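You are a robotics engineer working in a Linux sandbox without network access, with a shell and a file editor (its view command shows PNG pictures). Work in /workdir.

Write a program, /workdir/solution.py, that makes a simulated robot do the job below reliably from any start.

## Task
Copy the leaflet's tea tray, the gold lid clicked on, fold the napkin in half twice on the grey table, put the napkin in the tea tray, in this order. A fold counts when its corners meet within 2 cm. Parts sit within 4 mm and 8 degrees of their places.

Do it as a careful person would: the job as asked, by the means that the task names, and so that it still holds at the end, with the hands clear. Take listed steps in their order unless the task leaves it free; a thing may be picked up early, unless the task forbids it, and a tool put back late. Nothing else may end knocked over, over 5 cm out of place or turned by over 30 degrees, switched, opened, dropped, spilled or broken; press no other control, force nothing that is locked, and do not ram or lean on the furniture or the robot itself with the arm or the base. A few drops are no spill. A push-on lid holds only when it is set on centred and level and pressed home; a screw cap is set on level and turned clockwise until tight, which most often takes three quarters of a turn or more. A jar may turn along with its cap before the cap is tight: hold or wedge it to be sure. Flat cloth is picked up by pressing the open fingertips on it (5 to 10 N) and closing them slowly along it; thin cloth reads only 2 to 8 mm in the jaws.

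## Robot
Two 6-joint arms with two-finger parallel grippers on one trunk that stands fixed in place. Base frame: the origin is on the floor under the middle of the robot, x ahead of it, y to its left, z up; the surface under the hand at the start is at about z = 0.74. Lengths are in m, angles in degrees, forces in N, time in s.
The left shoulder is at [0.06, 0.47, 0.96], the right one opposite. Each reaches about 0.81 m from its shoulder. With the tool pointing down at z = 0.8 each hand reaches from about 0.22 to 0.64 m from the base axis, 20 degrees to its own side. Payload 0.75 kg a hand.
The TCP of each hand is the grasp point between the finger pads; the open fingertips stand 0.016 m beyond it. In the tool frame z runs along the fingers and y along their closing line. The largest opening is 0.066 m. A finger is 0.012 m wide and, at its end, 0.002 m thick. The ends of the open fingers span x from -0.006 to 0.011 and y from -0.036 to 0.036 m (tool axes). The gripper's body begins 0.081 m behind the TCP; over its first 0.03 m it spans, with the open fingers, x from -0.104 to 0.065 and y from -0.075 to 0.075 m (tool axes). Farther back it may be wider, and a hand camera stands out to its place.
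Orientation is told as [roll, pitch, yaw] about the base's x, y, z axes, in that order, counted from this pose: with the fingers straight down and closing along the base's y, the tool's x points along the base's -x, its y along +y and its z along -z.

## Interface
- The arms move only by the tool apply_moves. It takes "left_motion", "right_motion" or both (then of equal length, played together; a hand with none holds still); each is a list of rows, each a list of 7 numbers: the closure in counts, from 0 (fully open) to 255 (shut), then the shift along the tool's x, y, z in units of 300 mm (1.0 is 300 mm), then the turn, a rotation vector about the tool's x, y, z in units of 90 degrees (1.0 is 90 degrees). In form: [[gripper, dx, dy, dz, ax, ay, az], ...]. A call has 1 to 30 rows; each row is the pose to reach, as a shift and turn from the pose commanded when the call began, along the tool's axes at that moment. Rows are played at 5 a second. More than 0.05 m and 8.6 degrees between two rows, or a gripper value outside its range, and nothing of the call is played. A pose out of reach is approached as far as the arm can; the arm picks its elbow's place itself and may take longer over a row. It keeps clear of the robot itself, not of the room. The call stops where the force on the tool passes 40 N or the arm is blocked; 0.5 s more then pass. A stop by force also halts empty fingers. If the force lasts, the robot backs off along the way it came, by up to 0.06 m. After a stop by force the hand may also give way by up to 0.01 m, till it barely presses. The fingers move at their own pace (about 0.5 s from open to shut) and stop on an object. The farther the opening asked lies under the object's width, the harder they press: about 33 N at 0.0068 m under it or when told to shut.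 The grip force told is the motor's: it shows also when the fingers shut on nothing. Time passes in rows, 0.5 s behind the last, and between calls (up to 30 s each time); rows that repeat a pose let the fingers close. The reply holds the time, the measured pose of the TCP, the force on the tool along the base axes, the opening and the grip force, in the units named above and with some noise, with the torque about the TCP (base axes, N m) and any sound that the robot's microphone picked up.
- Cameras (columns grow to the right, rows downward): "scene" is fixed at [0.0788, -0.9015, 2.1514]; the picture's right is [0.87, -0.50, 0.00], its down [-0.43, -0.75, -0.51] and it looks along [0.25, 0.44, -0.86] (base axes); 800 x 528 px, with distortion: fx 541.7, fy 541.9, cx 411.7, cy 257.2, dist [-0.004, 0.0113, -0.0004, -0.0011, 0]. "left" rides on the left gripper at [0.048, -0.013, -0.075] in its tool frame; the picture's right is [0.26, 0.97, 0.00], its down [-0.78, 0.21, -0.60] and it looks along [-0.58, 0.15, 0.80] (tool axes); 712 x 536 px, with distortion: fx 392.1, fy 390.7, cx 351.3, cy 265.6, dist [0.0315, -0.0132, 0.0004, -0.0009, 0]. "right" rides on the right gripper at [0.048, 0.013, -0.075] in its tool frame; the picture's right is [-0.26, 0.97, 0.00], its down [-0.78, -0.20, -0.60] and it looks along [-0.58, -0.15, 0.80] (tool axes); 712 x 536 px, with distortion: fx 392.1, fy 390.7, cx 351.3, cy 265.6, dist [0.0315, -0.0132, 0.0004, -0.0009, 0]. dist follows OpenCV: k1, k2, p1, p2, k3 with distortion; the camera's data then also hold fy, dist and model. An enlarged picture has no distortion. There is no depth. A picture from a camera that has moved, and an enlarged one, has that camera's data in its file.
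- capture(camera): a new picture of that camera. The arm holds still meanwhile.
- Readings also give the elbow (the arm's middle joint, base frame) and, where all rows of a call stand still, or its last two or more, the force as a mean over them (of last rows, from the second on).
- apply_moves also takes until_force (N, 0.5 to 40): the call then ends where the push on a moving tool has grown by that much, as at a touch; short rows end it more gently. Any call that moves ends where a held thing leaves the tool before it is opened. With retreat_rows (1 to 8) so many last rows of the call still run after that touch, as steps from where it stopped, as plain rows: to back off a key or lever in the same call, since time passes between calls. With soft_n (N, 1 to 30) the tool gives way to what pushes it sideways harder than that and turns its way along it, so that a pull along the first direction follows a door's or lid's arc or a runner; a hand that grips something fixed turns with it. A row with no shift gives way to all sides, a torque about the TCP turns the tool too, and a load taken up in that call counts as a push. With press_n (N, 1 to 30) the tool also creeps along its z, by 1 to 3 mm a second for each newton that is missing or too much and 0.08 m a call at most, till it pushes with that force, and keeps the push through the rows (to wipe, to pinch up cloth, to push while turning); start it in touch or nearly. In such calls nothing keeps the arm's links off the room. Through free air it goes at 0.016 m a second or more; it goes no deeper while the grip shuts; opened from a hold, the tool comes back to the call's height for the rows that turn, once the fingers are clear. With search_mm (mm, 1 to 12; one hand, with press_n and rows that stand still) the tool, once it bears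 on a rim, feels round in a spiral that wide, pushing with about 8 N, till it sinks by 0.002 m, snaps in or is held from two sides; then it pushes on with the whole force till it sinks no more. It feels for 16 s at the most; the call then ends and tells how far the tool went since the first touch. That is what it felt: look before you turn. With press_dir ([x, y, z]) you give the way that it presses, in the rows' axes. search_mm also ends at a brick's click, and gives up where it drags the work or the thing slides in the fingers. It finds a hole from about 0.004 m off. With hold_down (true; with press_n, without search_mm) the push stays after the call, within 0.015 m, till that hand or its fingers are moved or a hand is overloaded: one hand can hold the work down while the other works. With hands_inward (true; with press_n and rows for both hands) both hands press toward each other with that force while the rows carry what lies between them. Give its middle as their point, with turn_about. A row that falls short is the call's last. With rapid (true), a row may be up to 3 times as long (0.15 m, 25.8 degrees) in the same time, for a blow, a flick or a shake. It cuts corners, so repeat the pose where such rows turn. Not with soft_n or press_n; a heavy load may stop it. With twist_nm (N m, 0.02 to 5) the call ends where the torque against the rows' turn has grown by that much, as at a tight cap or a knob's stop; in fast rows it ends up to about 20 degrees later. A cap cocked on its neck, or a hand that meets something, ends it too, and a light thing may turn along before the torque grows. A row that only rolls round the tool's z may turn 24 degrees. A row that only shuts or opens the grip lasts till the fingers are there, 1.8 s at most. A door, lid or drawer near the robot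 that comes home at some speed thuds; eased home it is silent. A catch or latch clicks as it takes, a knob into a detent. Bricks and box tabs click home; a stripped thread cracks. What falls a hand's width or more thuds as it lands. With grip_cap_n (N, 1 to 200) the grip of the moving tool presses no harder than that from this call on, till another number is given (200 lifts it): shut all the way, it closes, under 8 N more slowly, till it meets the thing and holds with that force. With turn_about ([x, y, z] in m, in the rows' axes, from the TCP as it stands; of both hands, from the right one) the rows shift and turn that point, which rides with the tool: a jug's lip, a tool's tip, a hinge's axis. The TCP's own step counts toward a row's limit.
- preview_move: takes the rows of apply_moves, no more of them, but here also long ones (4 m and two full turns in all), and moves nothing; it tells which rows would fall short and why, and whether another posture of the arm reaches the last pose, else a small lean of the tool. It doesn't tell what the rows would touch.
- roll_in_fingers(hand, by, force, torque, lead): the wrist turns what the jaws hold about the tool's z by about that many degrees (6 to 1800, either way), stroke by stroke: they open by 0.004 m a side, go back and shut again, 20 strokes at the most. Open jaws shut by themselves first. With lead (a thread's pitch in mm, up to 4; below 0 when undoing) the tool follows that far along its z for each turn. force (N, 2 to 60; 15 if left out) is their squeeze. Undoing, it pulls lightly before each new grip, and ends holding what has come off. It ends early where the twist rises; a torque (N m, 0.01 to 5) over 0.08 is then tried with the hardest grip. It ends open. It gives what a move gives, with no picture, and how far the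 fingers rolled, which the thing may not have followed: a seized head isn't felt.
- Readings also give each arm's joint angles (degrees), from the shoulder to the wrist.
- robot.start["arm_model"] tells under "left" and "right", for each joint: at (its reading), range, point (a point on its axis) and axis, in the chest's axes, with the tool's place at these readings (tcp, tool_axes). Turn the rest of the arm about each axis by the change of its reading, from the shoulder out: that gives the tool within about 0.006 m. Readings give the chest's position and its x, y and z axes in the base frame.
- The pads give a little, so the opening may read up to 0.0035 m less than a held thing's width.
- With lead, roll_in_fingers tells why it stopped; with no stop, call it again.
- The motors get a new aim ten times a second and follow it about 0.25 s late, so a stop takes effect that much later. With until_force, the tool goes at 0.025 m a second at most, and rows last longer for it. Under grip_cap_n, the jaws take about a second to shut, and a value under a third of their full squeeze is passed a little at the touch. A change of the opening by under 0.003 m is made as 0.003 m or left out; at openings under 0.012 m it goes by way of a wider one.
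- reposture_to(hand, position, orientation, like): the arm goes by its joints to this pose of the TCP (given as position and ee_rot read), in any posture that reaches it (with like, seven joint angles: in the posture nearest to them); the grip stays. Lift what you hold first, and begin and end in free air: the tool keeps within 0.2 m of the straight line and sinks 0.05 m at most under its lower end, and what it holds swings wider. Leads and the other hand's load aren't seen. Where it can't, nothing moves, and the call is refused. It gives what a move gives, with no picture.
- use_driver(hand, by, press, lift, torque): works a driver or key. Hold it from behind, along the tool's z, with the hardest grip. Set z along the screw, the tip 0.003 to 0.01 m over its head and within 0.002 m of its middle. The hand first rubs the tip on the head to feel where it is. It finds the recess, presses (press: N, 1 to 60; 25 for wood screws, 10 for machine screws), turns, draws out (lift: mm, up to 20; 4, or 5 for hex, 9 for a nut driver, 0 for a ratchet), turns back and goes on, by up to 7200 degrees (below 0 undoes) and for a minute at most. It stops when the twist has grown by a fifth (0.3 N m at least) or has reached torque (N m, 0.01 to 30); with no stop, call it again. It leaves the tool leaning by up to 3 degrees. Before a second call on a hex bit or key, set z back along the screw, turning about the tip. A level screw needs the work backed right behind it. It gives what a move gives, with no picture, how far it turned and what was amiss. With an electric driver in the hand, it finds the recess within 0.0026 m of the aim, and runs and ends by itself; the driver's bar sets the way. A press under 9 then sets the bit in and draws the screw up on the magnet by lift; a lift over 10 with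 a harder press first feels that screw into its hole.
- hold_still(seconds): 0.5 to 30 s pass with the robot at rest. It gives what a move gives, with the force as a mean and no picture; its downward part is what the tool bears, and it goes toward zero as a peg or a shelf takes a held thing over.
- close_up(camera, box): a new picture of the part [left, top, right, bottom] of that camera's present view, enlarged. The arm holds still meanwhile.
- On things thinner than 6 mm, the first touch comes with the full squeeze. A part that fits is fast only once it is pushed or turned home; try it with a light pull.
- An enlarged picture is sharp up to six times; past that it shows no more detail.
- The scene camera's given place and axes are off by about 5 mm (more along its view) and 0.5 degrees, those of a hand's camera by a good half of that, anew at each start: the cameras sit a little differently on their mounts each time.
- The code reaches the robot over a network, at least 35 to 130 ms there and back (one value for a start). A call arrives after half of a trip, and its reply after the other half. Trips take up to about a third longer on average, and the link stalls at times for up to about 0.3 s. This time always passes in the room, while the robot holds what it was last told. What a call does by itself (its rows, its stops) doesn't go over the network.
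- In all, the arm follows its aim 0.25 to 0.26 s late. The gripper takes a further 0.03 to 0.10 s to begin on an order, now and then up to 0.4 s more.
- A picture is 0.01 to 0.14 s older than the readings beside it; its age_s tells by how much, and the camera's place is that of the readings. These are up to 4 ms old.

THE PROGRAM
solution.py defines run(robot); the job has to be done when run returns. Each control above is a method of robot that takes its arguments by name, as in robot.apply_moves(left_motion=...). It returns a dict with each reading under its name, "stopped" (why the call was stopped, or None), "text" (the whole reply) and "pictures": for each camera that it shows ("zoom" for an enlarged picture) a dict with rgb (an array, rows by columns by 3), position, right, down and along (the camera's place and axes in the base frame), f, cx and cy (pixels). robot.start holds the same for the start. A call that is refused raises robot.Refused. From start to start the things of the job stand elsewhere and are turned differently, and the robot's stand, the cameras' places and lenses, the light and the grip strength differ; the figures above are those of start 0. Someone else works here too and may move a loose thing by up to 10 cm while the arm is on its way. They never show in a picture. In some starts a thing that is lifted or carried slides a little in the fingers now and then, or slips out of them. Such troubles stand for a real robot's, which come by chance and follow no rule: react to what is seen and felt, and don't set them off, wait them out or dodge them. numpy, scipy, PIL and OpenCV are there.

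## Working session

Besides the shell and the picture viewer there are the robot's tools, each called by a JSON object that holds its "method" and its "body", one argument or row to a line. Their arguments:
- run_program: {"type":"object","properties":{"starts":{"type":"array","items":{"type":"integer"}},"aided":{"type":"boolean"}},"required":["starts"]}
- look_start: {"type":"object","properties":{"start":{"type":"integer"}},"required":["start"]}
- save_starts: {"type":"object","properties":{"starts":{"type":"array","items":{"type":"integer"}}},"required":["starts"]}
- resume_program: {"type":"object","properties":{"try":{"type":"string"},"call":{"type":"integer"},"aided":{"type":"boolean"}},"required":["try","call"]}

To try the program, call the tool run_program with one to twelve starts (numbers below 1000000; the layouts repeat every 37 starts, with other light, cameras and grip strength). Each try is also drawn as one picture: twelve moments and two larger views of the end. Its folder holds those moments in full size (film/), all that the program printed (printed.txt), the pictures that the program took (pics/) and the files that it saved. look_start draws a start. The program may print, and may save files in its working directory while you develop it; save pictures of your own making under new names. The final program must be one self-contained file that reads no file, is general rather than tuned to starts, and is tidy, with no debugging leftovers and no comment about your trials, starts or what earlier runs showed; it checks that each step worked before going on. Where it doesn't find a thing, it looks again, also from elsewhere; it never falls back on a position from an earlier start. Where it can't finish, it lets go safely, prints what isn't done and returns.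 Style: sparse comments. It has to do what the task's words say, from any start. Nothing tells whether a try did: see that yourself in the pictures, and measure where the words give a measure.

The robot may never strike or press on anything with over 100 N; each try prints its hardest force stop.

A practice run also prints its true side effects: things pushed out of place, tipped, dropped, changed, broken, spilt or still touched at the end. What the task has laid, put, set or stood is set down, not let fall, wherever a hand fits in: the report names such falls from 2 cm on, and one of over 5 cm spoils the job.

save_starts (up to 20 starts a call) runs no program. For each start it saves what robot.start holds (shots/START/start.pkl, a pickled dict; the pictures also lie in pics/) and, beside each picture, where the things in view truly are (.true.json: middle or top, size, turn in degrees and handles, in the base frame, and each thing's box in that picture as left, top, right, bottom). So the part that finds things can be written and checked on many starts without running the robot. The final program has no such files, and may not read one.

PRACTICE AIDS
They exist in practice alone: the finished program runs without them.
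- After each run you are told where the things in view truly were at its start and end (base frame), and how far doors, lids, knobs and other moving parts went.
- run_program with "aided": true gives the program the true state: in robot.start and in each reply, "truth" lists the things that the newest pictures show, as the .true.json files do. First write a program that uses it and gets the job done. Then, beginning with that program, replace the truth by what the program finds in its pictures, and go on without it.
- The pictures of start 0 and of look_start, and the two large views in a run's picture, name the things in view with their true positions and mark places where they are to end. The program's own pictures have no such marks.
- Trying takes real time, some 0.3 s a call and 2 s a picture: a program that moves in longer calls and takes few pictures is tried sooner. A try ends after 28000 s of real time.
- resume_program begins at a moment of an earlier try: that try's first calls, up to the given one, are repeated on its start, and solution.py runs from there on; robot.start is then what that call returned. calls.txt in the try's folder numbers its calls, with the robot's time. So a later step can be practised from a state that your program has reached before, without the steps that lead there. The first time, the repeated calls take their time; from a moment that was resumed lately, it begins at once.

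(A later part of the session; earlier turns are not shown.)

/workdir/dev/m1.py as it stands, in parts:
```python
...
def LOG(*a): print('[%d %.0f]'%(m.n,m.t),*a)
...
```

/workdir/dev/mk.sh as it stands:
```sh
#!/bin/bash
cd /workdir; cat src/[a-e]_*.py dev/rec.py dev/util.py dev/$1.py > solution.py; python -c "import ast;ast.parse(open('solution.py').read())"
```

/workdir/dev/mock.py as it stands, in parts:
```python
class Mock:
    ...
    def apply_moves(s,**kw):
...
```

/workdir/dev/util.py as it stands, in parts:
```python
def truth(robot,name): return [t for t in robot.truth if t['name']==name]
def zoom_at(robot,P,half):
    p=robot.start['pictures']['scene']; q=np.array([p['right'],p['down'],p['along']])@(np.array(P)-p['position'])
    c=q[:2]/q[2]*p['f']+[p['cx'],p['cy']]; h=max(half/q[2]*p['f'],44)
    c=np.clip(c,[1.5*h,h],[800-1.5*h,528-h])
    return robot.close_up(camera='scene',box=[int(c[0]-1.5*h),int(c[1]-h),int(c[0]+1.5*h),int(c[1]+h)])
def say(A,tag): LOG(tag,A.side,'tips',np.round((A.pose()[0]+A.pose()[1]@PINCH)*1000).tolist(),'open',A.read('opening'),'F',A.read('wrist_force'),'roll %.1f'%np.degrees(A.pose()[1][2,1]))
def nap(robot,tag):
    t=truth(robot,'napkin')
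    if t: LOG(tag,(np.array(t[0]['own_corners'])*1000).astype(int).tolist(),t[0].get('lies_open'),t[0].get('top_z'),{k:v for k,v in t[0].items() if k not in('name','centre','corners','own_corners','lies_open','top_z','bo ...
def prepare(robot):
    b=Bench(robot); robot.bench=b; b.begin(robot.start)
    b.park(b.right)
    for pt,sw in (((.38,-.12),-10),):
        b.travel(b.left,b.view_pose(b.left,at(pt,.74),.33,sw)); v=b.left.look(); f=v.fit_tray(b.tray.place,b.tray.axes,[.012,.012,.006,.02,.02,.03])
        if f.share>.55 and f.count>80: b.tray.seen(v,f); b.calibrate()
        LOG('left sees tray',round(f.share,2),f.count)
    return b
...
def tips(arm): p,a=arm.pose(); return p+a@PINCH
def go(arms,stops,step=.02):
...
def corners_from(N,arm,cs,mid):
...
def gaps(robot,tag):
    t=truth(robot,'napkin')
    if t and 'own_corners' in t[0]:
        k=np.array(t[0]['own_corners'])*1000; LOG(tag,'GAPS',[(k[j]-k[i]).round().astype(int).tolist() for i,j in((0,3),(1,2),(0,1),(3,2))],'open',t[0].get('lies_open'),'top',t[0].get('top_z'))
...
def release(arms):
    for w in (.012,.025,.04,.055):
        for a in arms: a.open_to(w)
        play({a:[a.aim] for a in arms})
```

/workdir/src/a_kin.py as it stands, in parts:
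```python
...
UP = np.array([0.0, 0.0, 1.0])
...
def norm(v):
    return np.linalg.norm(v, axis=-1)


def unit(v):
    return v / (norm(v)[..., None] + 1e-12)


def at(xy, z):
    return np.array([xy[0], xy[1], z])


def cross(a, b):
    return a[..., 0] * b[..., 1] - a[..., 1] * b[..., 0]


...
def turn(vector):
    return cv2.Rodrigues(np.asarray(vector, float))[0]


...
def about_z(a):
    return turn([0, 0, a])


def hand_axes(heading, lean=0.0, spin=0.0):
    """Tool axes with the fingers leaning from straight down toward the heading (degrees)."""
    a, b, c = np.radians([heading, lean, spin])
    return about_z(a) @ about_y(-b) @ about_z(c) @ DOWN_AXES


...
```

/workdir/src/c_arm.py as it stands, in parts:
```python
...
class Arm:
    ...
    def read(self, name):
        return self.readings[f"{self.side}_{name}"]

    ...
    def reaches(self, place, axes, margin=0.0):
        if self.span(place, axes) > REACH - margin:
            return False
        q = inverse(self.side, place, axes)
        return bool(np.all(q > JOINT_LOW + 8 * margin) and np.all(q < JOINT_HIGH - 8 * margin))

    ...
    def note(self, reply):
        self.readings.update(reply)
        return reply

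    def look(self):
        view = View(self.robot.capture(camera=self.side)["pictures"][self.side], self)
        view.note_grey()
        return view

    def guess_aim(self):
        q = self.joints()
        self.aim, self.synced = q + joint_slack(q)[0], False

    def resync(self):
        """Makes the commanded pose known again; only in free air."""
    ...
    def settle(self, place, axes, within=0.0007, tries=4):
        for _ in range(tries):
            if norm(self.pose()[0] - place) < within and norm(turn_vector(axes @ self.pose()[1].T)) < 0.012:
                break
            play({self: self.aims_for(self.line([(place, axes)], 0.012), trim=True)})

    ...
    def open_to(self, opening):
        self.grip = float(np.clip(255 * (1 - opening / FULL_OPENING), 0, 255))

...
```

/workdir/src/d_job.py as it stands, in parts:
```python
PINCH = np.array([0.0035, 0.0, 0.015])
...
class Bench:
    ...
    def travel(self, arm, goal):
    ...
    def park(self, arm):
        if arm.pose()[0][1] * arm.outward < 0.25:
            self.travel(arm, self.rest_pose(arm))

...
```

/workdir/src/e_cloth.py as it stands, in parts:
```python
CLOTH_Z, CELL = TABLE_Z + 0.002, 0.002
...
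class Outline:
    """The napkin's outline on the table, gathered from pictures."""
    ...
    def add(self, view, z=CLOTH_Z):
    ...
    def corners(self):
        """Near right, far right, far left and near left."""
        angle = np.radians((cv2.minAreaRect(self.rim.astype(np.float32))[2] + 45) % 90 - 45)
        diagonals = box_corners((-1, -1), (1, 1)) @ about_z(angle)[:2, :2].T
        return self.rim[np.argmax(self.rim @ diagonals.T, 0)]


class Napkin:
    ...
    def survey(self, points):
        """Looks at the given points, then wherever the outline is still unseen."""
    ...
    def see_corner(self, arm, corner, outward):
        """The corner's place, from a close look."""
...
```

```bash
cd /workdir; cat dev/t_mid.py; cat dev/mont.py; cat dev/m1.py; cat dev/mock.py; ls runs/013_start12 runs/013_start12/pics | head -60
```

```text
# opening 1, fold 2 mode, opening 2, force 2
VARIANT={6:(.05,'one',.066,8),12:(.066,'two',.066,8),23:(.05,'two',.05,10),25:(.066,'one',.066,14)}
def main(robot):
    b=prepare(robot); N=Napkin(b); R,L=b.right,b.left
    op,mode,op2,f2=VARIANT[which(robot)]
    c=N.survey([(.45,.1),(.45,-.1)]).corners(); LOG('corners',(c*1000).round().tolist()); nap(robot,'truth')
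    u=unit(c[1]+c[2]-c[0]-c[3]); v=np.array([-u[1],u[0]]); hd=np.degrees(np.arctan2(u[1],u[0])); U,V=at(u,0),at(v,0)
    arms=[R,L]; S={R:1,L:-1}; C={R:c[:2],L:c[2:]}; AX={}; P={}
    b.park(L); b.park(R)
    for a in arms:
        s=S[a]; AX[a]=hand_axes(hd+s*90,15); a.open_to(.066)
        b.travel(a,(at(C[a].mean(0)-s*v*.0,.89)-hand_axes(hd+s*90,5)@PINCH,hand_axes(hd+s*90,5))); a.resync()
        P[a]=corners_from(N,a,C[a],c.mean(0)).mean(0)+s*v*.022
    def show(tag,arms,where):
        for a in arms: say(a,tag); a.look()
        zoom_at(robot,at(where,.78),.2); gaps(robot,tag)
    pinch(robot,P,AX,op,7); mid=(P[R]+P[L])/2; half=norm(P[L]-P[R])/2
    H=.1715-op/2
    go(arms,[{a:(at(P[a],.74+H/2),AX[a]) for a in arms}],.012); show('half',arms,mid)
    go(arms,[{a:(at(P[a],.74+H+.02),AX[a]) for a in arms}],.012); show('hang',arms,mid)
    y0=max(.03,b.tray.place[1]+.15+.19); xe=.315
    pose=lambda x,z:{a:(np.array([x,y0-S[a]*half,.74+z]),hand_axes(S[a]*90,15)) for a in arms}
    go(arms,[pose(xe+H+.05,H+.02)],.012)
    go(arms,[pose(xe+H+.01,H-.01),pose(xe+H*.5,H*.5)],.01); show('laying',arms,(.4,y0))
    go(arms,[pose(xe,.012)],.01); show('laid',arms,(.4,y0))
    release(arms); go(arms,[pose(xe-.01,.05),pose(xe+.05,.14)],.012); show('free',arms,(.4,y0)); nap(robot,'fold 1')
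    c=N.survey([(.38,y0+.1),(.38,y0-.1)]).corners(); LOG('corners',(c*1000).round().tolist())
    b.park(L); b.park(R); zoom_at(robot,(.38,y0,.75),.16)
    v=unit(c[2]+c[3]-c[0]-c[1]); u=np.array([v[1],-v[0]]); hd=np.degrees(np.arctan2(u[1],u[0])); mid=c.mean(0); w=(c[1]+c[2]-c[0]-c[3])@u/2; LOG('width',w)
    if w>.25: w=.17; mid=np.array([.385,y0])
    if mode=='one': arms=[R]; off={R:0}; lean={R:20}
    else: arms=[R,L]; off={R:-w/2+.022,L:w/2-.022}; lean={R:35,L:8}
    P={a:mid+u*off[a] for a in arms}; AX={a:hand_axes(hd,lean[a]) for a in arms}
    for a in arms: a.open_to(op2); b.travel(a,(at(P[a],.80)-AX[a]@PINCH,AX[a])); a.resync()
    pinch(robot,P,AX,op2,f2); H=.1715-op2/2
    go(arms,[{a:(at(P[a],.74+H/2),AX[a]) for a in arms}],.012); show('half',arms,mid)
    go(arms,[{a:(at(P[a],.74+H+.02),AX[a]) for a in arms}],.012); show('hang',arms,mid)
    if mode=='one':
        ye=max(-.07,b.tray.place[1]+.15+.05); where=(mid[0],ye+.08)
        pose=lambda d,z:{R:(np.array([mid[0],ye+d,.74+z]),hand_axes(0,20) if d<.03 else turn([-(d-.03)*-3,0,0])@hand_axes(0,20))}
    else:
        where=(.41,.03)
        for t in (30,60,90):
            go(arms,[{a:(at(mid+(np.array([.41,.03])-mid)*t/90,.74+H+.02)+about_z(np.radians(t))@[off[a],0,0],hand_axes(t,lean[a]-(a is L)*t/4)) for a in arms}],.012)
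        pose=lambda d,z:{a:(np.array([.325+d,.03+off[a],.74+z]),hand_axes(90,35 if a is R else -22)) for a in arms}
    go(arms,[pose(H+.05,H+.02)],.012)
    go(arms,[pose(H+.01,H-.01),pose(H*.5,H*.5)],.01); show('laying',arms,where)
    go(arms,[pose(0,.014)],.01); show('laid',arms,where)
    release(arms); go(arms,[pose(-.01,.05),pose(0,.12)],.012)
    b.park(R); b.park(L); zoom_at(robot,at(where,.75),.12); gaps(robot,'end'); nap(robot,'end')
    N.survey([where])
import sys,cv2,numpy as np
out=sys.argv[1]; cols=int(sys.argv[2]); w=int(sys.argv[3]); fs=sys.argv[4:]
ims=[]
for f in fs:
    im=cv2.imread(f); h=int(w*0.75)
    s=min(w/im.shape[1],h/im.shape[0]); im=cv2.resize(im,None,fx=s,fy=s,interpolation=cv2.INTER_AREA if s<1 else cv2.INTER_CUBIC)
    c=np.zeros((h,w,3),np.uint8); c[:min(h,im.shape[0]),:min(w,im.shape[1])]=im[:h,:w]
    cv2.putText(c,f.split('/')[-1][:-4],(4,16),0,0.5,(0,0,255),1)
    ims.append(c)
while len(ims)%cols: ims.append(np.zeros_like(ims[0]))
cv2.imwrite(out,np.vstack([np.hstack(ims[i:i+cols]) for i in range(0,len(ims),cols)]),[1,90])
exec(open('/workdir/dev/lab.py').read()); exec(open('/workdir/dev/mock.py').read()); exec(open('/workdir/dev/util.py').read()); exec(open('/workdir/dev/%s.py'%sys.argv[2]).read())
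m=Mock(int(sys.argv[1])); t0=time.time()
def LOG(*a): print('[%d %.0f]'%(m.n,m.t),*a)
def zoom_at(*a): pass
def nap(*a): pass
try: main(m)
finally: print([(k.name,((p-m.tray)*1000).round(1).tolist()) for k,p,R in m.parts if p[1]<0],time.time()-t0)
class Mock:
    class Refused(Exception): pass
    COL={CUP:((165,205,180),(70,88,78)),POT:((225,225,220),(75,72,68)),CADDY:((170,50,45),(62,51,38)),GOLD_LID:((150,120,45),(180,145,62)),POT_LID:((225,225,222),(232,232,230)),STRAINER:((172,168,170),(120,118,121))}
    def __init__(s,n,hook=None):
        d=pickle.load(open(f'/workdir/shots/{n}/start.pkl','rb')); s.rng=np.random.default_rng(n); s.t=0; s.hook=hook; s.n=0
        s.arm={h:Arm(None,d,h) for h in('left','right')}; s.q={h:a.joints() for h,a in s.arm.items()}; s.cmd={h:forward(h,q+joint_slack(q)[0]) for h,q in s.q.items()}
        s.bias={h:s.rng.normal(size=6)*np.radians([.3,.3,.3,1.5,1.5,1.5]) for h in s.q}; s.op={h:.066 for h in s.q}; s.held={h:None for h in s.q}; s.parts=[]
        for t in true_things(n):
            if t['name'] in NAMES: s.parts.append([NAMES[t['name']],at(t['centre'],.74),np.eye(3)])
            if t['name']=='napkin': s.nap=np.array(t['corners'])
            if t['name']=='grey table': s.table=np.array(t['top']); s.tray=at(s.table[:2]+[-.145,-.345],.74)
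        if len(s.parts)<7: s.parts.append([next(k for k in PARTS if sum(p[0] is k for p in s.parts)<PARTS.count(k)),np.array([.55,.42,.74]),np.eye(3)])
        s.truth=[dict(name='napkin',corners=s.nap.tolist())]
        s.start=dict(s.reply(),pictures={h:s.pic(h) for h in s.q},truth=s.truth)
    def tool(s,h): return forward(h,s.q[h]+s.bias[h])
    def reply(s,stopped=None):
        r=dict(stopped=stopped,text='',time=s.t)
        for h,q in s.q.items():
            p,R=forward(h,q); r.update({h+'_position':p.round(4).tolist(),h+'_ee_rot':Rotation.from_matrix(R@DOWN_AXES).as_euler('xyz',degrees=True).round(1).tolist(),h+'_opening':s.op[h],h+'_finger_force':0,h+'_wrist_force':[0,0,0],h+'_joint angles':[0]*7})
        return r
    def floor(s,P):
        k,p,R=P; z=.74; o=p[:2]-s.tray[:2]
        if np.all(abs(o)<TRAY_HALF):
            z=.746 if (np.all(o>BASIN[0]) and np.all(o<BASIN[1])) or min(norm(SOCKETS[:,:2]-o))<.003 else .758
        for Q in s.parts:
            if Q is not P and norm((Q[1]-p)[:2])<.02 and Q[1][2]<p[2]: z=max(z,Q[1][2]+{STRAINER:.028,POT_LID:.068,GOLD_LID:.056}.get(k,.05))
        return z-(body_points(k)@R.T)[:,2].min()
    def go(s,h,pose):
        if s.arm[h].span(*pose)>.6065: print('MOCK out of reach',h,s.n)
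        a=inverse(h,*pose); sag,band=joint_slack(s.q[h]); s.q[h]=np.clip(s.q[h],a-sag-band,a-sag+band); s.cmd[h]=pose
        if s.held[h]:
            P,loc=s.held[h]; P[1:]=compose(s.tool(h),loc); dz=s.floor(P)-P[1][2]
            if dz>0: p,R=forward(h,s.q[h]); s.q[h]=inverse(h,p+dz*UP,R); P[1:]=compose(s.tool(h),loc)
        t=s.tool(h); pts=t[0]+hand_points(s.op[h])@t[1].T
        if pts[:,2].min()<.733: print('MOCK table hit',h,s.n)
        for P in s.parts:
            if not(s.held[h] and s.held[h][0] is P) and P[0].depth(P[1],P[2][:,2],pts).max()>.0015: print('MOCK hit',P[0].name,h,s.n)
    def drop(s,h):
        P=s.held[h][0]; s.held[h]=None; P[2]=axes_about(P[2][:,2]*(abs(P[2][2,2])>.9)*[0,0,1]+P[2][:,2]*[1,1,0]*(abs(P[2][2,2])<=.9)) if 0 else P[2]; P[1][2]=s.floor(P)
    def grip(s,h,g):
        want=.066*(1-g/255); t=s.tool(h)
        if s.held[h]:
            if want>s.op[h]+.002: s.drop(h); s.op[h]=want
            return
        for w in np.arange(s.op[h],want,-.0005):
            pts=t[0]+np.array([(.003,w/2*sg,z) for sg in(1,-1) for z in np.arange(0,.0151,.001)])@t[1].T
            for P in s.parts:
                if P[0].depth(P[1],P[2][:,2],pts).max()>0:
                    loc=relative(t,(P[1],P[2])); c=relative(t,(P[1]+P[2][:,2]*P[0].height/2,P[2]))[0][1]; loc[0][1]-=c; s.held[h]=(P,loc); s.op[h]=w-2*abs(c); return
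        s.op[h]=want
    def apply_moves(s,**kw):
        s.n+=1; stop=None
        for h in s.q:
            rows=kw.get(h+'_motion')
            if rows is None: continue
            assert 1<=len(rows)<=30; base=s.cmd[h]; last=base
            for r in rows:
                assert len(r)==7 and all(type(x) in(float,int) for x in r),r
                pose=compose(base,(np.array(r[1:4])*.3,turn(np.array(r[4:])*np.pi/2))); d=relative(last,pose); last=pose
                if norm(d[0])>.05 or norm(turn_vector(d[1]))>np.radians(8.6): raise s.Refused('row too far')
                s.go(h,pose); s.grip(h,r[0])
                stop=s.hook and s.hook(s,h)
                if stop: break
            s.t+=len(rows)*.2+.6
        return s.reply(stop)
    def reposture_to(s,hand,position,orientation,like):
        s.go(hand,(np.array(position),Rotation.from_euler('xyz',orientation,degrees=True).as_matrix()@DOWN_AXES)); s.t+=1; return s.reply()
    def hold_still(s,seconds): s.t+=seconds; return s.reply()
    def pic(s,h):
        t=s.tool(h); eye,A=compose(t,s.arm[h].camera); im=np.zeros((536,712,3),np.uint8); im[:]=(190,170,160)
        def poly(P,c):
            L=(np.array(P)-eye)@A; out=[]
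            for a,b in zip(L,np.roll(L,-1,0)):
                if a[2]>.01: out.append(a)
                if (a[2]>.01)!=(b[2]>.01): out.append(a+(b-a)*(.01-a[2])/(b[2]-a[2]))
            if len(out)>2: L=np.array(out); cv2.fillPoly(im,[np.round((L[:,:2]/L[:,2:]*392+[351,265])*16).astype(np.int32)],tuple(map(float,c)),cv2.LINE_AA,4)
        box=lambda c,lo,hi,z:np.c_[box_corners(lo,hi)+c[:2],[z]*4]
        a=np.linspace(0,2*np.pi,40,endpoint=False); C=np.c_[np.cos(a),np.sin(a),0*a]
        poly(box(s.table,(-.34,-.59),(.34,.59),.74),(145,150,150)); poly(s.nap,(225,130,60))
        for z in np.arange(.74,.7581,.003): poly(box(s.tray,-TRAY_HALF,TRAY_HALF,z),(235,200,120))
        poly(box(s.tray,*BASIN,.758),(190,150,80))
        for x,y,r in SOCKETS: poly(s.tray+[x,y,.018]+r*C,(170,130,70))
        L=[]
        for k,p,R in s.parts:
            for z in np.r_[np.arange(0,k.height,.001),k.height]:
                if p[2]+z<.758 and abs(p[1]-s.tray[1])<.15 and p[0]>s.tray[0]+.07: continue
                c=np.array(s.COL[k][0])*(1 if z>k.height-.0015 or k is POT_LID else .85)
                if k is CADDY and z>.056: c=(170,170,160)
                L.append((-abs((eye-p)@R[:,2]-z)-10*(eye[2]-p[2]),p+(C*k.radius_at(z)+z*UP)@R.T,c))
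            if (eye-p)@R[:,2]>k.height and k is not POT_LID: L.append((-abs((eye-p)@R[:,2]-k.height)+1e-4-10*(eye[2]-p[2]),p+(C*(k.rings[1][0] if k is not GOLD_LID else .025)+k.height*UP)@R.T,s.COL[k][1]))
        for _,P,c in sorted(L,key=lambda l:l[0]): poly(P,c)
        F=np.array([[-1.23,-.1,15],[8.55,-.1,15],[8.55,2.27,15],[15.73,17.03,-20],[21,29,-40],[5,45,-60],[-28.2,7.4,-60]])/1000
        for sg in(1,-1): poly(t[0]+((F+[0,s.op[h]/2,0])*[1,sg,1])@t[1].T,(45,45,45))
        return dict(rgb=np.clip(cv2.GaussianBlur(im,(0,0),.7)+s.rng.normal(size=im.shape)*1.5,0,255).astype(np.uint8),f=392.,cx=351.,cy=265.)
    def capture(s,camera):
        s.n+=1; p=s.pic(camera); cv2.imwrite('/tmp/mock/%03d.jpg'%s.n,p['rgb'][:,:,::-1]); return dict(stopped=None,text='',pictures={camera:p})
runs/013_start12:
calls.txt
film
film.png
log.pkl
log.txt
pics
printed.txt
solution.py

runs/013_start12/pics:
000_left.json
000_left.png
000_right.json
000_right.png
000_scene.json
000_scene.png
005_right.json
005_right.png
007_right.json
007_right.png
010_right.json
010_right.png
012_left.json
012_left.png
015_left.json
015_left.png
019_left.json
019_left.png
021_left.json
021_left.png
025_right.json
025_right.png
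029_left.json
029_left.png
031_left.json
031_left.png
035_right.json
035_right.png
039_left.json
039_left.png
045_right.json
045_right.png
046_left.json
046_left.png
052_right.json
052_right.png
053_left.json
053_left.png
054_zoom.json
054_zoom.png
056_right.json
056_right.png
057_left.json
057_left.png
058_zoom.json
058_zoom.png
061_right.json
061_right.png
062_left.json
```

```bash
cd /workdir; cat runs/013_start12/log.txt | cut -c1-260 | head -70; ls runs/013_start12/pics/*.png | tail -32 | tr '\n' ' '
```

```text
[15 27] left sees tray 0.73 449
[25 42] corners [[288.0, -74.0], [626.0, -72.0], [620.0, 264.0], [282.0, 268.0]]
[25 42] truth [[283, 267, 741], [283, -77, 741], [624, -84, 741], [625, 260, 741]] 1.0 0.742 {}
[28 48] corner close [-2.  2.]
[29 51] over right tips [318.0, -53.0, 749.0] open 0.0499 F [-0.2, 0.1, 2.0] roll 0.0
[31 54] corner close [-2.  0.]
[33 58] over left tips [312.0, 247.0, 750.0] open 0.0499 F [-0.3, 1.1, -2.4] roll 0.0
[34 63] time: 62.9
left_position: [0.3418, 0.2301, 0.7582]
left_ee_rot: [1.6, -2.2, -86.9]
left_wrist_force: [-4.6, 0.4, 8.2]
left_mean force: [-4.13, 0.88, 7.67]
left_ft_torque: [0.07, 0.1, 0.07]
left_opening: 0.002
left_finger_force: 14.6
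left_joint angles: [40.1, 26.4, 0.0, 118.2, 0.9, 32.8, -47.6]
left_elbow: [0.203, 0.35, 1.2019]
right_position: [0.3345, -0.0504, 0.7571]
right_ee_rot: [0.0, 1.5, 94.6]
right_wrist_force: [-4.5, -4.9, 8.4]
right_mean force: [-4.48, -3.97, 8.21]
right_ft_torque: [0.01, 0.05, -0.06]
right_opening: 0.002
right_finger_force: 25.3
right_joint angles: [57.2, 46.1, 0.0, 7
[34 63] pinched right tips [334.0, -47.0, 741.0] open 0.002 F [-4.5, -4.9, 8.4] roll 0.2
[35 63] pinched left tips [338.0, 239.0, 742.0] open 0.002 F [-4.6, 0.4, 8.2] roll 1.1
[36 63] pinched [[329, 261, 741], [317, -69, 741], [612, -90, 741], [623, 254, 741]] 0.93 0.758 {}
[38 66] lifted right tips [345.0, -50.0, 764.0] open 0.002 F [-0.2, 0.5, -0.1] roll 0.4
[39 67] lifted left tips [341.0, 246.0, 770.0] open 0.002 F [1.5, -1.2, -0.7] roll -0.2
[40 70] apex right tips [323.0, -50.0, 905.0] open 0.002 F [0.5, 0.4, -2.2] roll -0.1
[41 70] apex left tips [317.0, 246.0, 903.0] open 0.002 F [-0.5, -1.0, -2.2] roll 0.2
[43 70] apex [[315, 268, 887], [315, -73, 887], [512, -79, 741], [513, 265, 741]] 0.62 0.919 {}
[43 70] far 0.1715137884119753 -0.0043209870059746506
[44 74] half right tips [396.0, -55.0, 826.0] open 0.002 F [-3.6, -4.0, 1.0] roll -0.2
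[45 74] half left tips [390.0, 242.0, 826.0] open 0.002 F [-3.6, 1.4, 0.4] roll 0.3
[47 74] half [[388, 263, 809], [388, -78, 809], [512, -79, 741], [511, 264, 741]] 0.56 0.84 {}
[47 74] far 0.17051527207201223 -0.004823943384622773
[48 78] laid right tips [455.0, -56.0, 756.0] open 0.002 F [-6.0, -4.2, 1.0] roll -0.0
[49 78] laid left tips [452.0, 240.0, 756.0] open 0.002 F [-4.1, 1.6, 1.9] roll 0.6
[51 78] laid [[447, 262, 743], [443, -79, 742], [512, -79, 741], [510, 264, 741]] 0.52 0.771 {}
[55 82] opened right tips [457.0, -57.0, 756.0] open 0.04 F [-3.3, -4.2, 0.6] roll -0.1
[56 82] opened left tips [455.0, 241.0, 755.0] open 0.04 F [0.4, -0.5, 2.0] roll 0.7
[58 82] opened [[451, 260, 742], [446, -78, 744], [512, -79, 741], [510, 264, 741]] 0.52 0.758 {}
[60 87] free right tips [457.0, -58.0, 870.0] open 0.0661 F [6.6, 7.8, -0.3] roll -0.2
[61 87] free left tips [449.0, 242.0, 869.0] open 0.0661 F [4.1, -2.6, -1.7] roll 0.1
[63 87] free [[453, 260, 742], [446, -78, 744], [512, -79, 741], [510, 264, 741]] 0.52 0.758 {}
[66 94] end [[453, 260, 742], [446, -78, 744], [512, -79, 741], [510, 264, 741]] 0.52 0.758 {}
runs/013_start12/pics/010_right.png runs/013_start12/pics/012_left.png runs/013_start12/pics/015_left.png runs/013_start12/pics/019_left.png runs/013_start12/pics/021_left.png runs/013_start12/pics/025_right.png runs/013_start12/pics/029_left.png runs/013_start12/pics/031_left.png runs/013_start12/pics/035_right.png runs/013_start12/pics/039_left.png runs/013_start12/pics/045_right.png runs/013_start12/pics/046_left.png runs/013_start12/pics/052_right.png runs/013_start12/pics/053_left.png runs/013_start12/pics/054_zoom.png runs/013_start12/pics/056_right.png runs/013_start12/pics/057_left.png runs/013_start12/pics/058_zoom.png runs/013_start12/pics/061_right.png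 runs/013_start12/pics/062_left.png runs/013_start12/pics/063_zoom.png runs/013_start12/pics/068_right.png runs/013_start12/pics/069_left.png runs/013_start12/pics/070_zoom.png runs/013_start12/pics/074_right.png runs/013_start12/pics/075_left.png runs/013_start12/pics/076_zoom.png runs/013_start12/pics/080_zoom.png runs/013_start12/pics/083_left.png runs/013_start12/pics/087_right.png runs/013_start12/pics/090_left.png runs/013_start12/pics/094_right.png 
```

View /workdir/runs/013_start12/film.png

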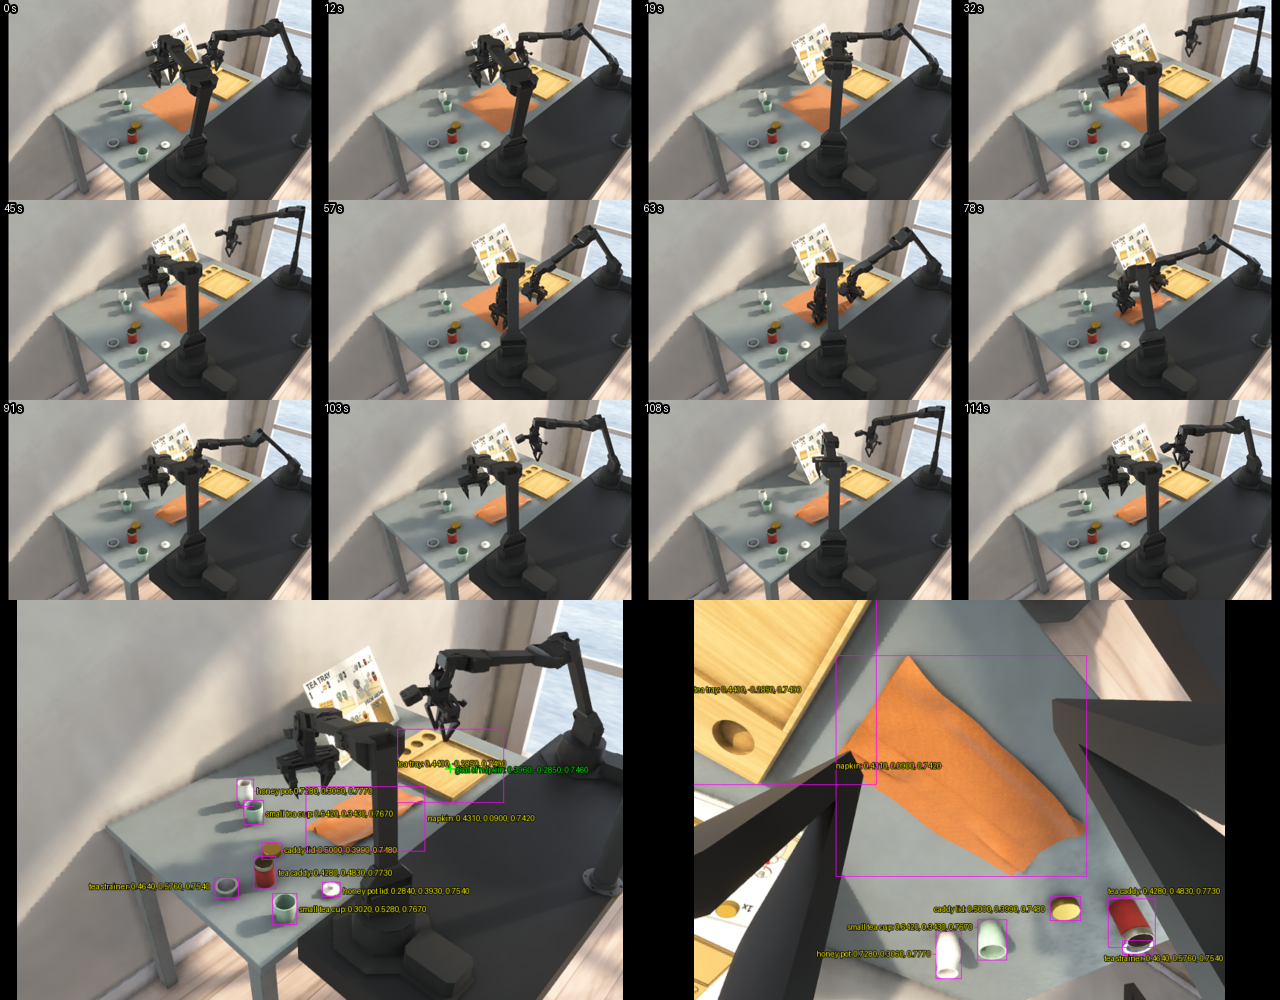

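```bash
cd /workdir; cat >> dev/util.py <<'E'
SCENES={12:(-0.3769,1.0848),49:(0.3934,-0.9767),86:(-0.6427,0.8131),123:(0.0127,-1.225),160:(-0.4568,0.7088),197:(0.0865,-1.0333),234:(0.0844,-0.0973),271:(0.0328,0.0136)}
def which12(robot):
    if 'scene' not in robot.start['pictures']: return 49
    return min(SCENES,key=lambda i:norm(np.array(robot.start['pictures']['scene']['position'][:2])-SCENES[i]))
def own(robot):
    t=truth(robot,'napkin'); return np.array(t[0]['own_corners']) if t and 'own_corners' in t[0] else None
def tilted(a,T,ax,d):
    """axes tilted about the hand line as little as reach needs"""
    n=np.cross(UP,at(d,0))
    for t in sorted(range(-60,61,3),key=abs):
        r=turn(n*np.radians(t))@ax
        if a.reaches(T-r@PINCH,r,.004): return T,r
    return T,ax
def pinch2(robot,E,AX,d,e,roll,op,force,close=14):
    """E: points on the edge; outer finger e inside the edge"""
    arms=list(E); D=at(d,0); n=np.cross(UP,D)
    A={a:turn(-n*np.radians(roll))@AX[a] for a in arms}
    P={a:E[a]+d*(e+op/2) for a in arms}
    for a in arms: a.open_to(op)
    go(arms,[{a:(at(P[a],CLOTH_Z+.03),A[a]) for a in arms},{a:(at(P[a],CLOTH_Z+.011),A[a]) for a in arms}],.015)
    for a in arms: a.settle(at(P[a],CLOTH_Z+.010)-A[a]@PINCH,A[a],.0015,2); say(a,'over')
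    rows={a.side+'_motion':[[float(a.grip),0,0,0,0,0,0]]*7 for a in arms}
    pd=unit(sum(A[a].T@-UP for a in arms)).round(3).tolist()
    for a in arms:
        rows[a.side+'_motion']=[[float(a.grip+(255-a.grip)*t),*(A[a].T@D*op/2*t/.3).tolist(),0,0,0] for t in np.r_[[0]*8,np.linspace(0,1,close),1,1,1]]; a.grip=255.
    arms[0].note(robot.apply_moves(**rows,press_n=force,press_dir=pd))
    for a in arms: a.guess_aim(); say(a,'pinched'); LOG('   g',round(1000*(tips(a)[:2]-E[a])@d))
    T={a:P[a]+d*op/2 for a in arms}
    go(arms,[{a:(at(T[a],CLOTH_Z+.025),AX[a]) for a in arms}],.008)
    for a in arms: a.resync(); say(a,'lifted')
    return T
E
cat > dev/t_z.py <<'E'
# fold 1: e, roll, opening ; fold 2 tries: e, roll, opening, force
VARIANT={49:((.008,0,.05),[(-.005,3,.05,7),(-.005,6,.05,7),(-.005,3,.066,10)]),
 86:((-.004,1.5,.05),[(-.005,6,.05,7),(-.005,3,.05,10),(-.005,3,.066,10)]),
 123:((-.004,1.5,.03),[(-.005,3,.066,7),(-.005,6,.06,7),(-.005,2,.05,10)]),
 160:((.008,0,.05),[(-.005,1,.055,10),(-.005,4,.055,10),(-.005,8,.055,10)]),
 197:((.004,0,.05),[(-.005,4,.055,5),(-.005,4,.055,14),(.005,0,.05,14)]),
 234:((.012,0,.05),[(.006,0,.05,14),(-.005,4,.06,10),(-.005,8,.06,10)]),
 271:((.008,0,.055),[(-.008,4,.06,10),(-.008,7,.066,10),(-.005,2,.05,10)])}
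LEN=.343
def zlay(robot,N,arms,off,AX,O,d,g,tag):
    D=at(d,0); n=np.cross(UP,D)[:2]; hang=LEN-g
    def pose(s,z,base=None): return {a:tilted(a,at((O+off[a]*n if base is None else base[a])+s*d,.74+z),AX[a],d) for a in arms}
    def show(t):
        for a in arms: say(a,tag+t)
        zoom_at(robot,at(O+.09*d,.8),.2); nap(robot,tag+t)
    go(arms,[pose(-.01,hang+.025)],.015); show(' hang')
    go(arms,[pose(.02,hang+.005),pose(.05,hang-.03),pose(LEN/2+.03,hang-LEN/2-.015)],.012); show(' turn')
    low={}
    for a in arms:
        s=np.sign(off[a]); want=O+(off[a]+s*.02)*n
        o=Outline(N.bench); o.add(a.look()); near=o.rim[norm(o.rim-want)<.075]
        f=near[np.argmax(near@(s*n-d))] if len(near) else want
        LOG('  low corner',a.side,(f*1000).round(),'off',((f-want)*1000).round(),'unseen',bool(len(o.unseen) and np.any(norm(o.unseen-f)<.008))); low[a]=f
    w=low[arms[1]]-low[arms[0]]; w=unit(w)*np.sign(off[arms[1]]); m=(low[arms[0]]+low[arms[1]])/2
    d=np.array([w[1],-w[0]]); base={a:m+off[a]*w for a in arms}; H=LEN/2-g
    go(arms,[pose(g+H*.75,H*.82,base),pose(g+H*.4,H*.62,base)],.01); show(' back')
    for a in arms: a.look()
    go(arms,[pose(g+H*.12,H*.32,base),pose(g,.014,base)],.008); show(' laid')
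    for a in arms: a.look()
    release(arms); show(' opened')
    go(arms,[pose(g,.05,base)],.012)
    for a in arms: a.open_to(.066)
    go(arms,[pose(g+.02,.12,base)],.02)
    for a in arms: a.look()
    gaps(robot,tag+' done'); nap(robot,tag+' done')
def main(robot):
    b=prepare(robot); N=Napkin(b); R,L=b.right,b.left
    (e,roll,op),tries=VARIANT[which12(robot)]
    c=N.survey([(.45,.1),(.45,-.1)]).corners(); LOG('corners',(c*1000).round().tolist()); nap(robot,'truth')
    u=unit(c[1]+c[2]-c[0]-c[3]); v=np.array([-u[1],u[0]]); hd=np.degrees(np.arctan2(u[1],u[0]))
    arms=[R,L]; S={R:1,L:-1}; C={R:c[0],L:c[3]}; AX={}; E={}
    b.park(L); b.park(R)
    for a in arms:
        s=S[a]; AX[a]=hand_axes(hd+s*90,12); a.open_to(.066)
        b.travel(a,(at(C[a]+.03*u+s*.01*v,.80)-AX[a]@PINCH,AX[a])); a.resync()
        f=N.see_corner(a,C[a],-u-s*v); LOG('corner close',f is not None and ((f-C[a])*1000).round())
        E[a]=(C[a] if f is None else f)+s*.02*v
    T=pinch2(robot,E,AX,u,e,roll,op,7)
    for a in arms: a.look()
    nap(robot,'lifted')
    if min(a.read('opening') for a in arms)<.001:
        go(arms,[{a:(at(T[a],.752),AX[a]) for a in arms}],.01); release(arms); e,op=.008,.05
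        for a in arms:
            go([a],[{a:(at(E[a]+.03*u,.80),AX[a])}]); s=S[a]
            f=N.see_corner(a,C[a],-u-s*v); E[a]=(C[a] if f is None else f)+s*.02*v
        T=pinch2(robot,E,AX,u,e,0,op,7)
    g=op+max(e,0); half=norm(T[L]-T[R])/2; y0=.08
    go(arms,[{a:(at(T[a],.74+.1),AX[a]) for a in arms}],.015)
    zlay(robot,N,arms,{R:-half,L:half},{a:hand_axes(S[a]*90,12) for a in arms},np.array([.31,y0]),np.array([1.,0]),g,'fold 1')
    b.park(L); b.park(R); zoom_at(robot,(.39,y0,.75),.17)
    c=N.survey([(.39,y0-.08)]).corners(); LOG('corners',(c*1000).round().tolist())
    for e,roll,op,force in tries:
        v=unit(c[2]+c[3]-c[0]-c[1]); u=np.array([v[1],-v[0]]); hd=np.degrees(np.arctan2(u[1],u[0]))
        AX={L:hand_axes(hd,35),R:hand_axes(hd,3)}
        b.park(L); R.open_to(.066); b.travel(R,(at((c[0]+c[1])/2+.02*v-.01*u,.89)-hand_axes(hd,0)@PINCH,hand_axes(hd,0))); R.resync()
        c[:2]=corners_from(N,R,c[:2],c.mean(0)); LOG('end',(c[:2]*1000).round().tolist())
        w=unit(c[1]-c[0]); E={L:c[0]+.02*w,R:c[1]-.025*w}
        for a in arms: a.open_to(op); b.travel(a,(at(E[a]+.025*v,.80)-AX[a]@PINCH,AX[a])); a.resync()
        LOG('TRY',e,roll,op,force)
        T=pinch2(robot,E,AX,v,e,roll,op,force)
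        for a in arms: a.look()
        go(arms,[{a:(at(T[a],.74+.09),AX[a]) for a in arms}],.012)
        for a in arms: a.look(); say(a,'up')
        zoom_at(robot,at(T[L],.78),.14); nap(robot,'up'); k=own(robot)
        if k is None or ((k[:,2]>.795).sum()==2 and min(a.read('opening') for a in arms)>.001): break
        go(arms,[{a:(at(T[a],.754),AX[a]) for a in arms}],.012); release(arms)
        go(arms,[{a:(at(T[a],.84),AX[a]) for a in arms}],.02)
    else: return
    g=op+max(e,0); half=norm(T[L]-T[R])/2; m=(T[L]+T[R])/2; O=np.array([.31,.03]); hang=LEN-g
    stops=[]
    for t in (0,.25,.5,.75,1):
        r=about_z(-np.pi/2*t); mm=m+(O-m)*t; z=.74+(.17+(hang+.025-.17)*min(2*t,1))
        stops.append({a:tilted(a,at(mm,z)+r@at(T[a]-m,0),r@AX[a],(r@at(v,0))[:2]) for a in arms})
    go(arms,stops,.015)
    zlay(robot,N,arms,{R:-half,L:half},{L:hand_axes(-90,35),R:hand_axes(-90,3)},O,np.array([1.,0]),g,'fold 2')
    b.park(R); b.park(L); zoom_at(robot,(.39,.03,.75),.12); N.survey([(.39,.03)]); gaps(robot,'end'); nap(robot,'end')
E
mkdir -p /tmp/mock; python dev/m1.py 49 t_z 2>&1 | cut -c1-170 | grep -v "^\[.*\] \(over\|lifted\)" | head -120
```

```text
[13 21] left sees tray 0.84 449
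[23 35] corners [[286.0, -76.0], [622.0, -82.0], [624.0, 260.0], [284.0, 266.0]]
[26 41] corner close [-4.  0.]
[28 45] corner close [-2.  2.]
[30 60] pinched right tips [333.0, -61.0, 747.0] open 0.0 F [0, 0, 0] roll 0.3
[30 60]    g 51
[30 60] pinched left tips [332.0, 247.0, 750.0] open 0.0 F [0, 0, 0] roll -0.7
[30 60]    g 50
[44 92] pinched right tips [341.0, -63.0, 747.0] open 0.0 F [0, 0, 0] roll 0.3
[44 92]    g 55
[44 92] pinched left tips [336.0, 247.0, 750.0] open 0.0 F [0, 0, 0] roll -0.7
[44 92]    g 52
[47 110] fold 1 hang right tips [300.0, -71.0, 1050.0] open 0.0 F [0, 0, 0] roll -0.0
[47 110] fold 1 hang left tips [300.0, 231.0, 1050.0] open 0.0 F [0, 0, 0] roll -0.0
[48 122] fold 1 turn right tips [512.0, -71.0, 839.0] open 0.0 F [0, 0, 0] roll 0.0
[48 122] fold 1 turn left tips [512.0, 231.0, 838.0] open 0.0 F [0, 0, 0] roll 0.0
[49 122]   low corner right [362. -48.] off [52. 43.] unseen True
[50 122]   low corner left [366. 210.] off [ 56. -41.] unseen True
[51 127] fold 1 back right tips [465.0, -72.0, 810.0] open 0.0 F [0, 0, 0] roll 0.0
[51 127] fold 1 back left tips [470.0, 230.0, 810.0] open 0.0 F [0, 0, 0] roll 0.0
[54 133] fold 1 laid right tips [420.0, -71.0, 754.0] open 0.0 F [0, 0, 0] roll 0.0
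[54 133] fold 1 laid left tips [424.0, 231.0, 754.0] open 0.0 F [0, 0, 0] roll 0.0
[60 139] fold 1 opened right tips [420.0, -71.0, 754.0] open 0.055 F [0, 0, 0] roll 0.0
[60 139] fold 1 opened left tips [424.0, 231.0, 754.0] open 0.055 F [0, 0, 0] roll 0.0
[77 173] corners [[282.0, -76.0], [624.0, -82.0], [620.0, 260.0], [284.0, 266.0]]
[80 178]   corner None
[80 178]   corner [-4.  0.]
[80 178] end [[282.0, -76.0], [620.0, -82.0]]
[82 184] TRY -0.005 3 0.05 7
[82 184]    out of reach right [548. -96. 811.] 0.607 [38. 74. 11. -1. 92. 38.]
[82 184]    out of reach right [558. -90. 806.] 0.618 [38. 75. 11. -1. 91. 38.]
[82 184]    out of reach right [568. -83. 801.] 0.629 [38. 75. 11. -1. 90. 37.]
[82 184]    out of reach right [578. -76. 796.] 0.639 [37. 76. 11. -0. 90. 37.]
[82 184]    out of reach right [588. -69. 792.] 0.65 [37. 76. 11.  0. 89. 37.]
[82 184]    out of reach right [598. -62. 787.] 0.661 [37. 76. 11.  1. 88. 37.]
[82 184]    out of reach right [598. -62. 778.] 0.66 [37. 77. 11.  1. 87. 37.]
[82 184]    out of reach right [598. -62. 772.] 0.66 [37. 78. 11.  1. 87. 37.]
[82 184]    out of reach right [598. -62. 769.] 0.66 [37. 78. 11.  1. 87. 37.]
[82 184]    out of reach right [598. -62. 768.] 0.66 [37. 78. 11.  1. 86. 37.]
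MOCK out of reach right 86
MOCK out of reach right 86
MOCK out of reach right 86
MOCK out of reach right 86
MOCK out of reach right 86
MOCK out of reach right 86
MOCK out of reach right 86
MOCK out of reach right 86
MOCK out of reach right 86
[86 205] pinched left tips [298.0, -33.0, 742.0] open 0.0 F [0, 0, 0] roll 3.6
[86 205]    g 44
[86 205] pinched right tips [544.0, -78.0, 767.0] open 0.0 F [0, 0, 0] roll 3.8
[86 205]    g 3
[86 205]    out of reach right [552. -75. 782.] 0.614 [39. 77. 11.  0. 87. 39.]
[86 205]    out of reach right [558. -70. 782.] 0.623 [39. 77. 11.  0. 87. 39.]
[86 205]    out of reach right [563. -65. 782.] 0.631 [39. 77. 11. -0. 88. 39.]
[86 205]    out of reach right [569. -60. 782.] 0.64 [39. 77. 11. -1. 88. 39.]
[86 205]    out of reach right [575. -56. 782.] 0.649 [39. 77. 11. -1. 88. 39.]
[86 205]    out of reach right [580. -51. 782.] 0.657 [39. 77. 11. -1. 89. 39.]
[86 205]    out of reach right [586. -46. 782.] 0.666 [39. 77. 11. -1. 89. 39.]
[86 205]    out of reach right [592. -41. 782.] 0.674 [39. 77. 11. -2. 89. 39.]
[86 205]    out of reach right [595. -38. 782.] 0.679 [39. 77. 11. -2. 89. 39.]
[86 205]    out of reach right [597. -37. 782.] 0.682 [39. 77. 11. -2. 89. 39.]
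[86 205]    out of reach right [598. -37. 782.] 0.683 [39. 77. 11. -2. 90. 39.]
MOCK out of reach right 87
[89 213]    out of reach right [540. -82. 781.] 0.612 [40. 77. 11. -2. 90. 40.]
[89 213]    out of reach right [546. -77. 788.] 0.62 [40. 76. 11. -2. 91. 40.]
[89 213]    out of reach right [553. -72. 796.] 0.628 [40. 76. 11. -2. 91. 40.]
[89 213]    out of reach right [559. -67. 803.] 0.637 [40. 75. 11. -2. 92. 39.]
[89 213]    out of reach right [565. -62. 810.] 0.645 [40. 74. 11. -2. 92. 39.]
[89 213]    out of reach right [572. -57. 817.] 0.653 [40. 74. 11. -2. 93. 39.]
[89 213]    out of reach right [578. -52. 824.] 0.662 [40. 73. 11. -2. 93. 39.]
[89 213]    out of reach right [585. -47. 831.] 0.67 [39. 73. 11. -2. 94. 39.]
[89 213]    out of reach right [591. -42. 838.] 0.679 [39. 72. 11. -2. 94. 39.]
[89 213]    out of reach right [595. -39. 842.] 0.684 [39. 72. 11. -2. 95. 39.]
[89 213]    out of reach right [597. -37. 844.] 0.687 [39. 72. 11. -2. 95. 39.]
[89 213]    out of reach right [598. -37. 845.] 0.688 [39. 72. 11. -2. 95. 39.]
[91 219] up right tips [524.0, -95.0, 830.0] open 0.0 F [0, 0, 0] roll -0.0
[92 219] up left tips [302.0, -31.0, 830.0] open 0.0 F [0, 0, 0] roll -0.0
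[95 243] fold 2 hang right tips [300.0, -117.0, 1058.0] open 0.0 F [0, 0, 0] roll -0.0
[95 243] fold 2 hang left tips [300.0, 177.0, 1058.0] open 0.0 F [0, 0, 0] roll -0.0
[96 255] fold 2 turn right tips [511.0, -116.0, 847.0] open 0.0 F [0, 0, 0] roll -0.0
[96 255] fold 2 turn left tips [511.0, 177.0, 847.0] open 0.0 F [0, 0, 0] roll 0.0
[97 255]   low corner right [ 310. -137.] off [0. 0.] unseen False
[98 255]   low corner left [310. 197.] off [0. 0.] unseen False
[99 262] fold 2 back right tips [409.0, -117.0, 815.0] open 0.0 F [0, 0, 0] roll 0.0
[99 262] fold 2 back left tips [409.0, 177.0, 815.0] open 0.0 F [0, 0, 0] roll -0.0
[102 269] fold 2 laid right tips [360.0, -116.0, 754.0] open 0.0 F [0, 0, 0] roll -0.1
[102 269] fold 2 laid left tips [360.0, 177.0, 754.0] open 0.0 F [0, 0, 0] roll -0.0
[108 275] fold 2 opened right tips [360.0, -116.0, 754.0] open 0.055 F [0, 0, 0] roll -0.1
[108 275] fold 2 opened left tips [360.0, 177.0, 754.0] open 0.055 F [0, 0, 0] roll -0.0
[] 10.338252782821655
```

```bash
cd /workdir; dev/mk.sh t_z
```

```text
(no output)
```

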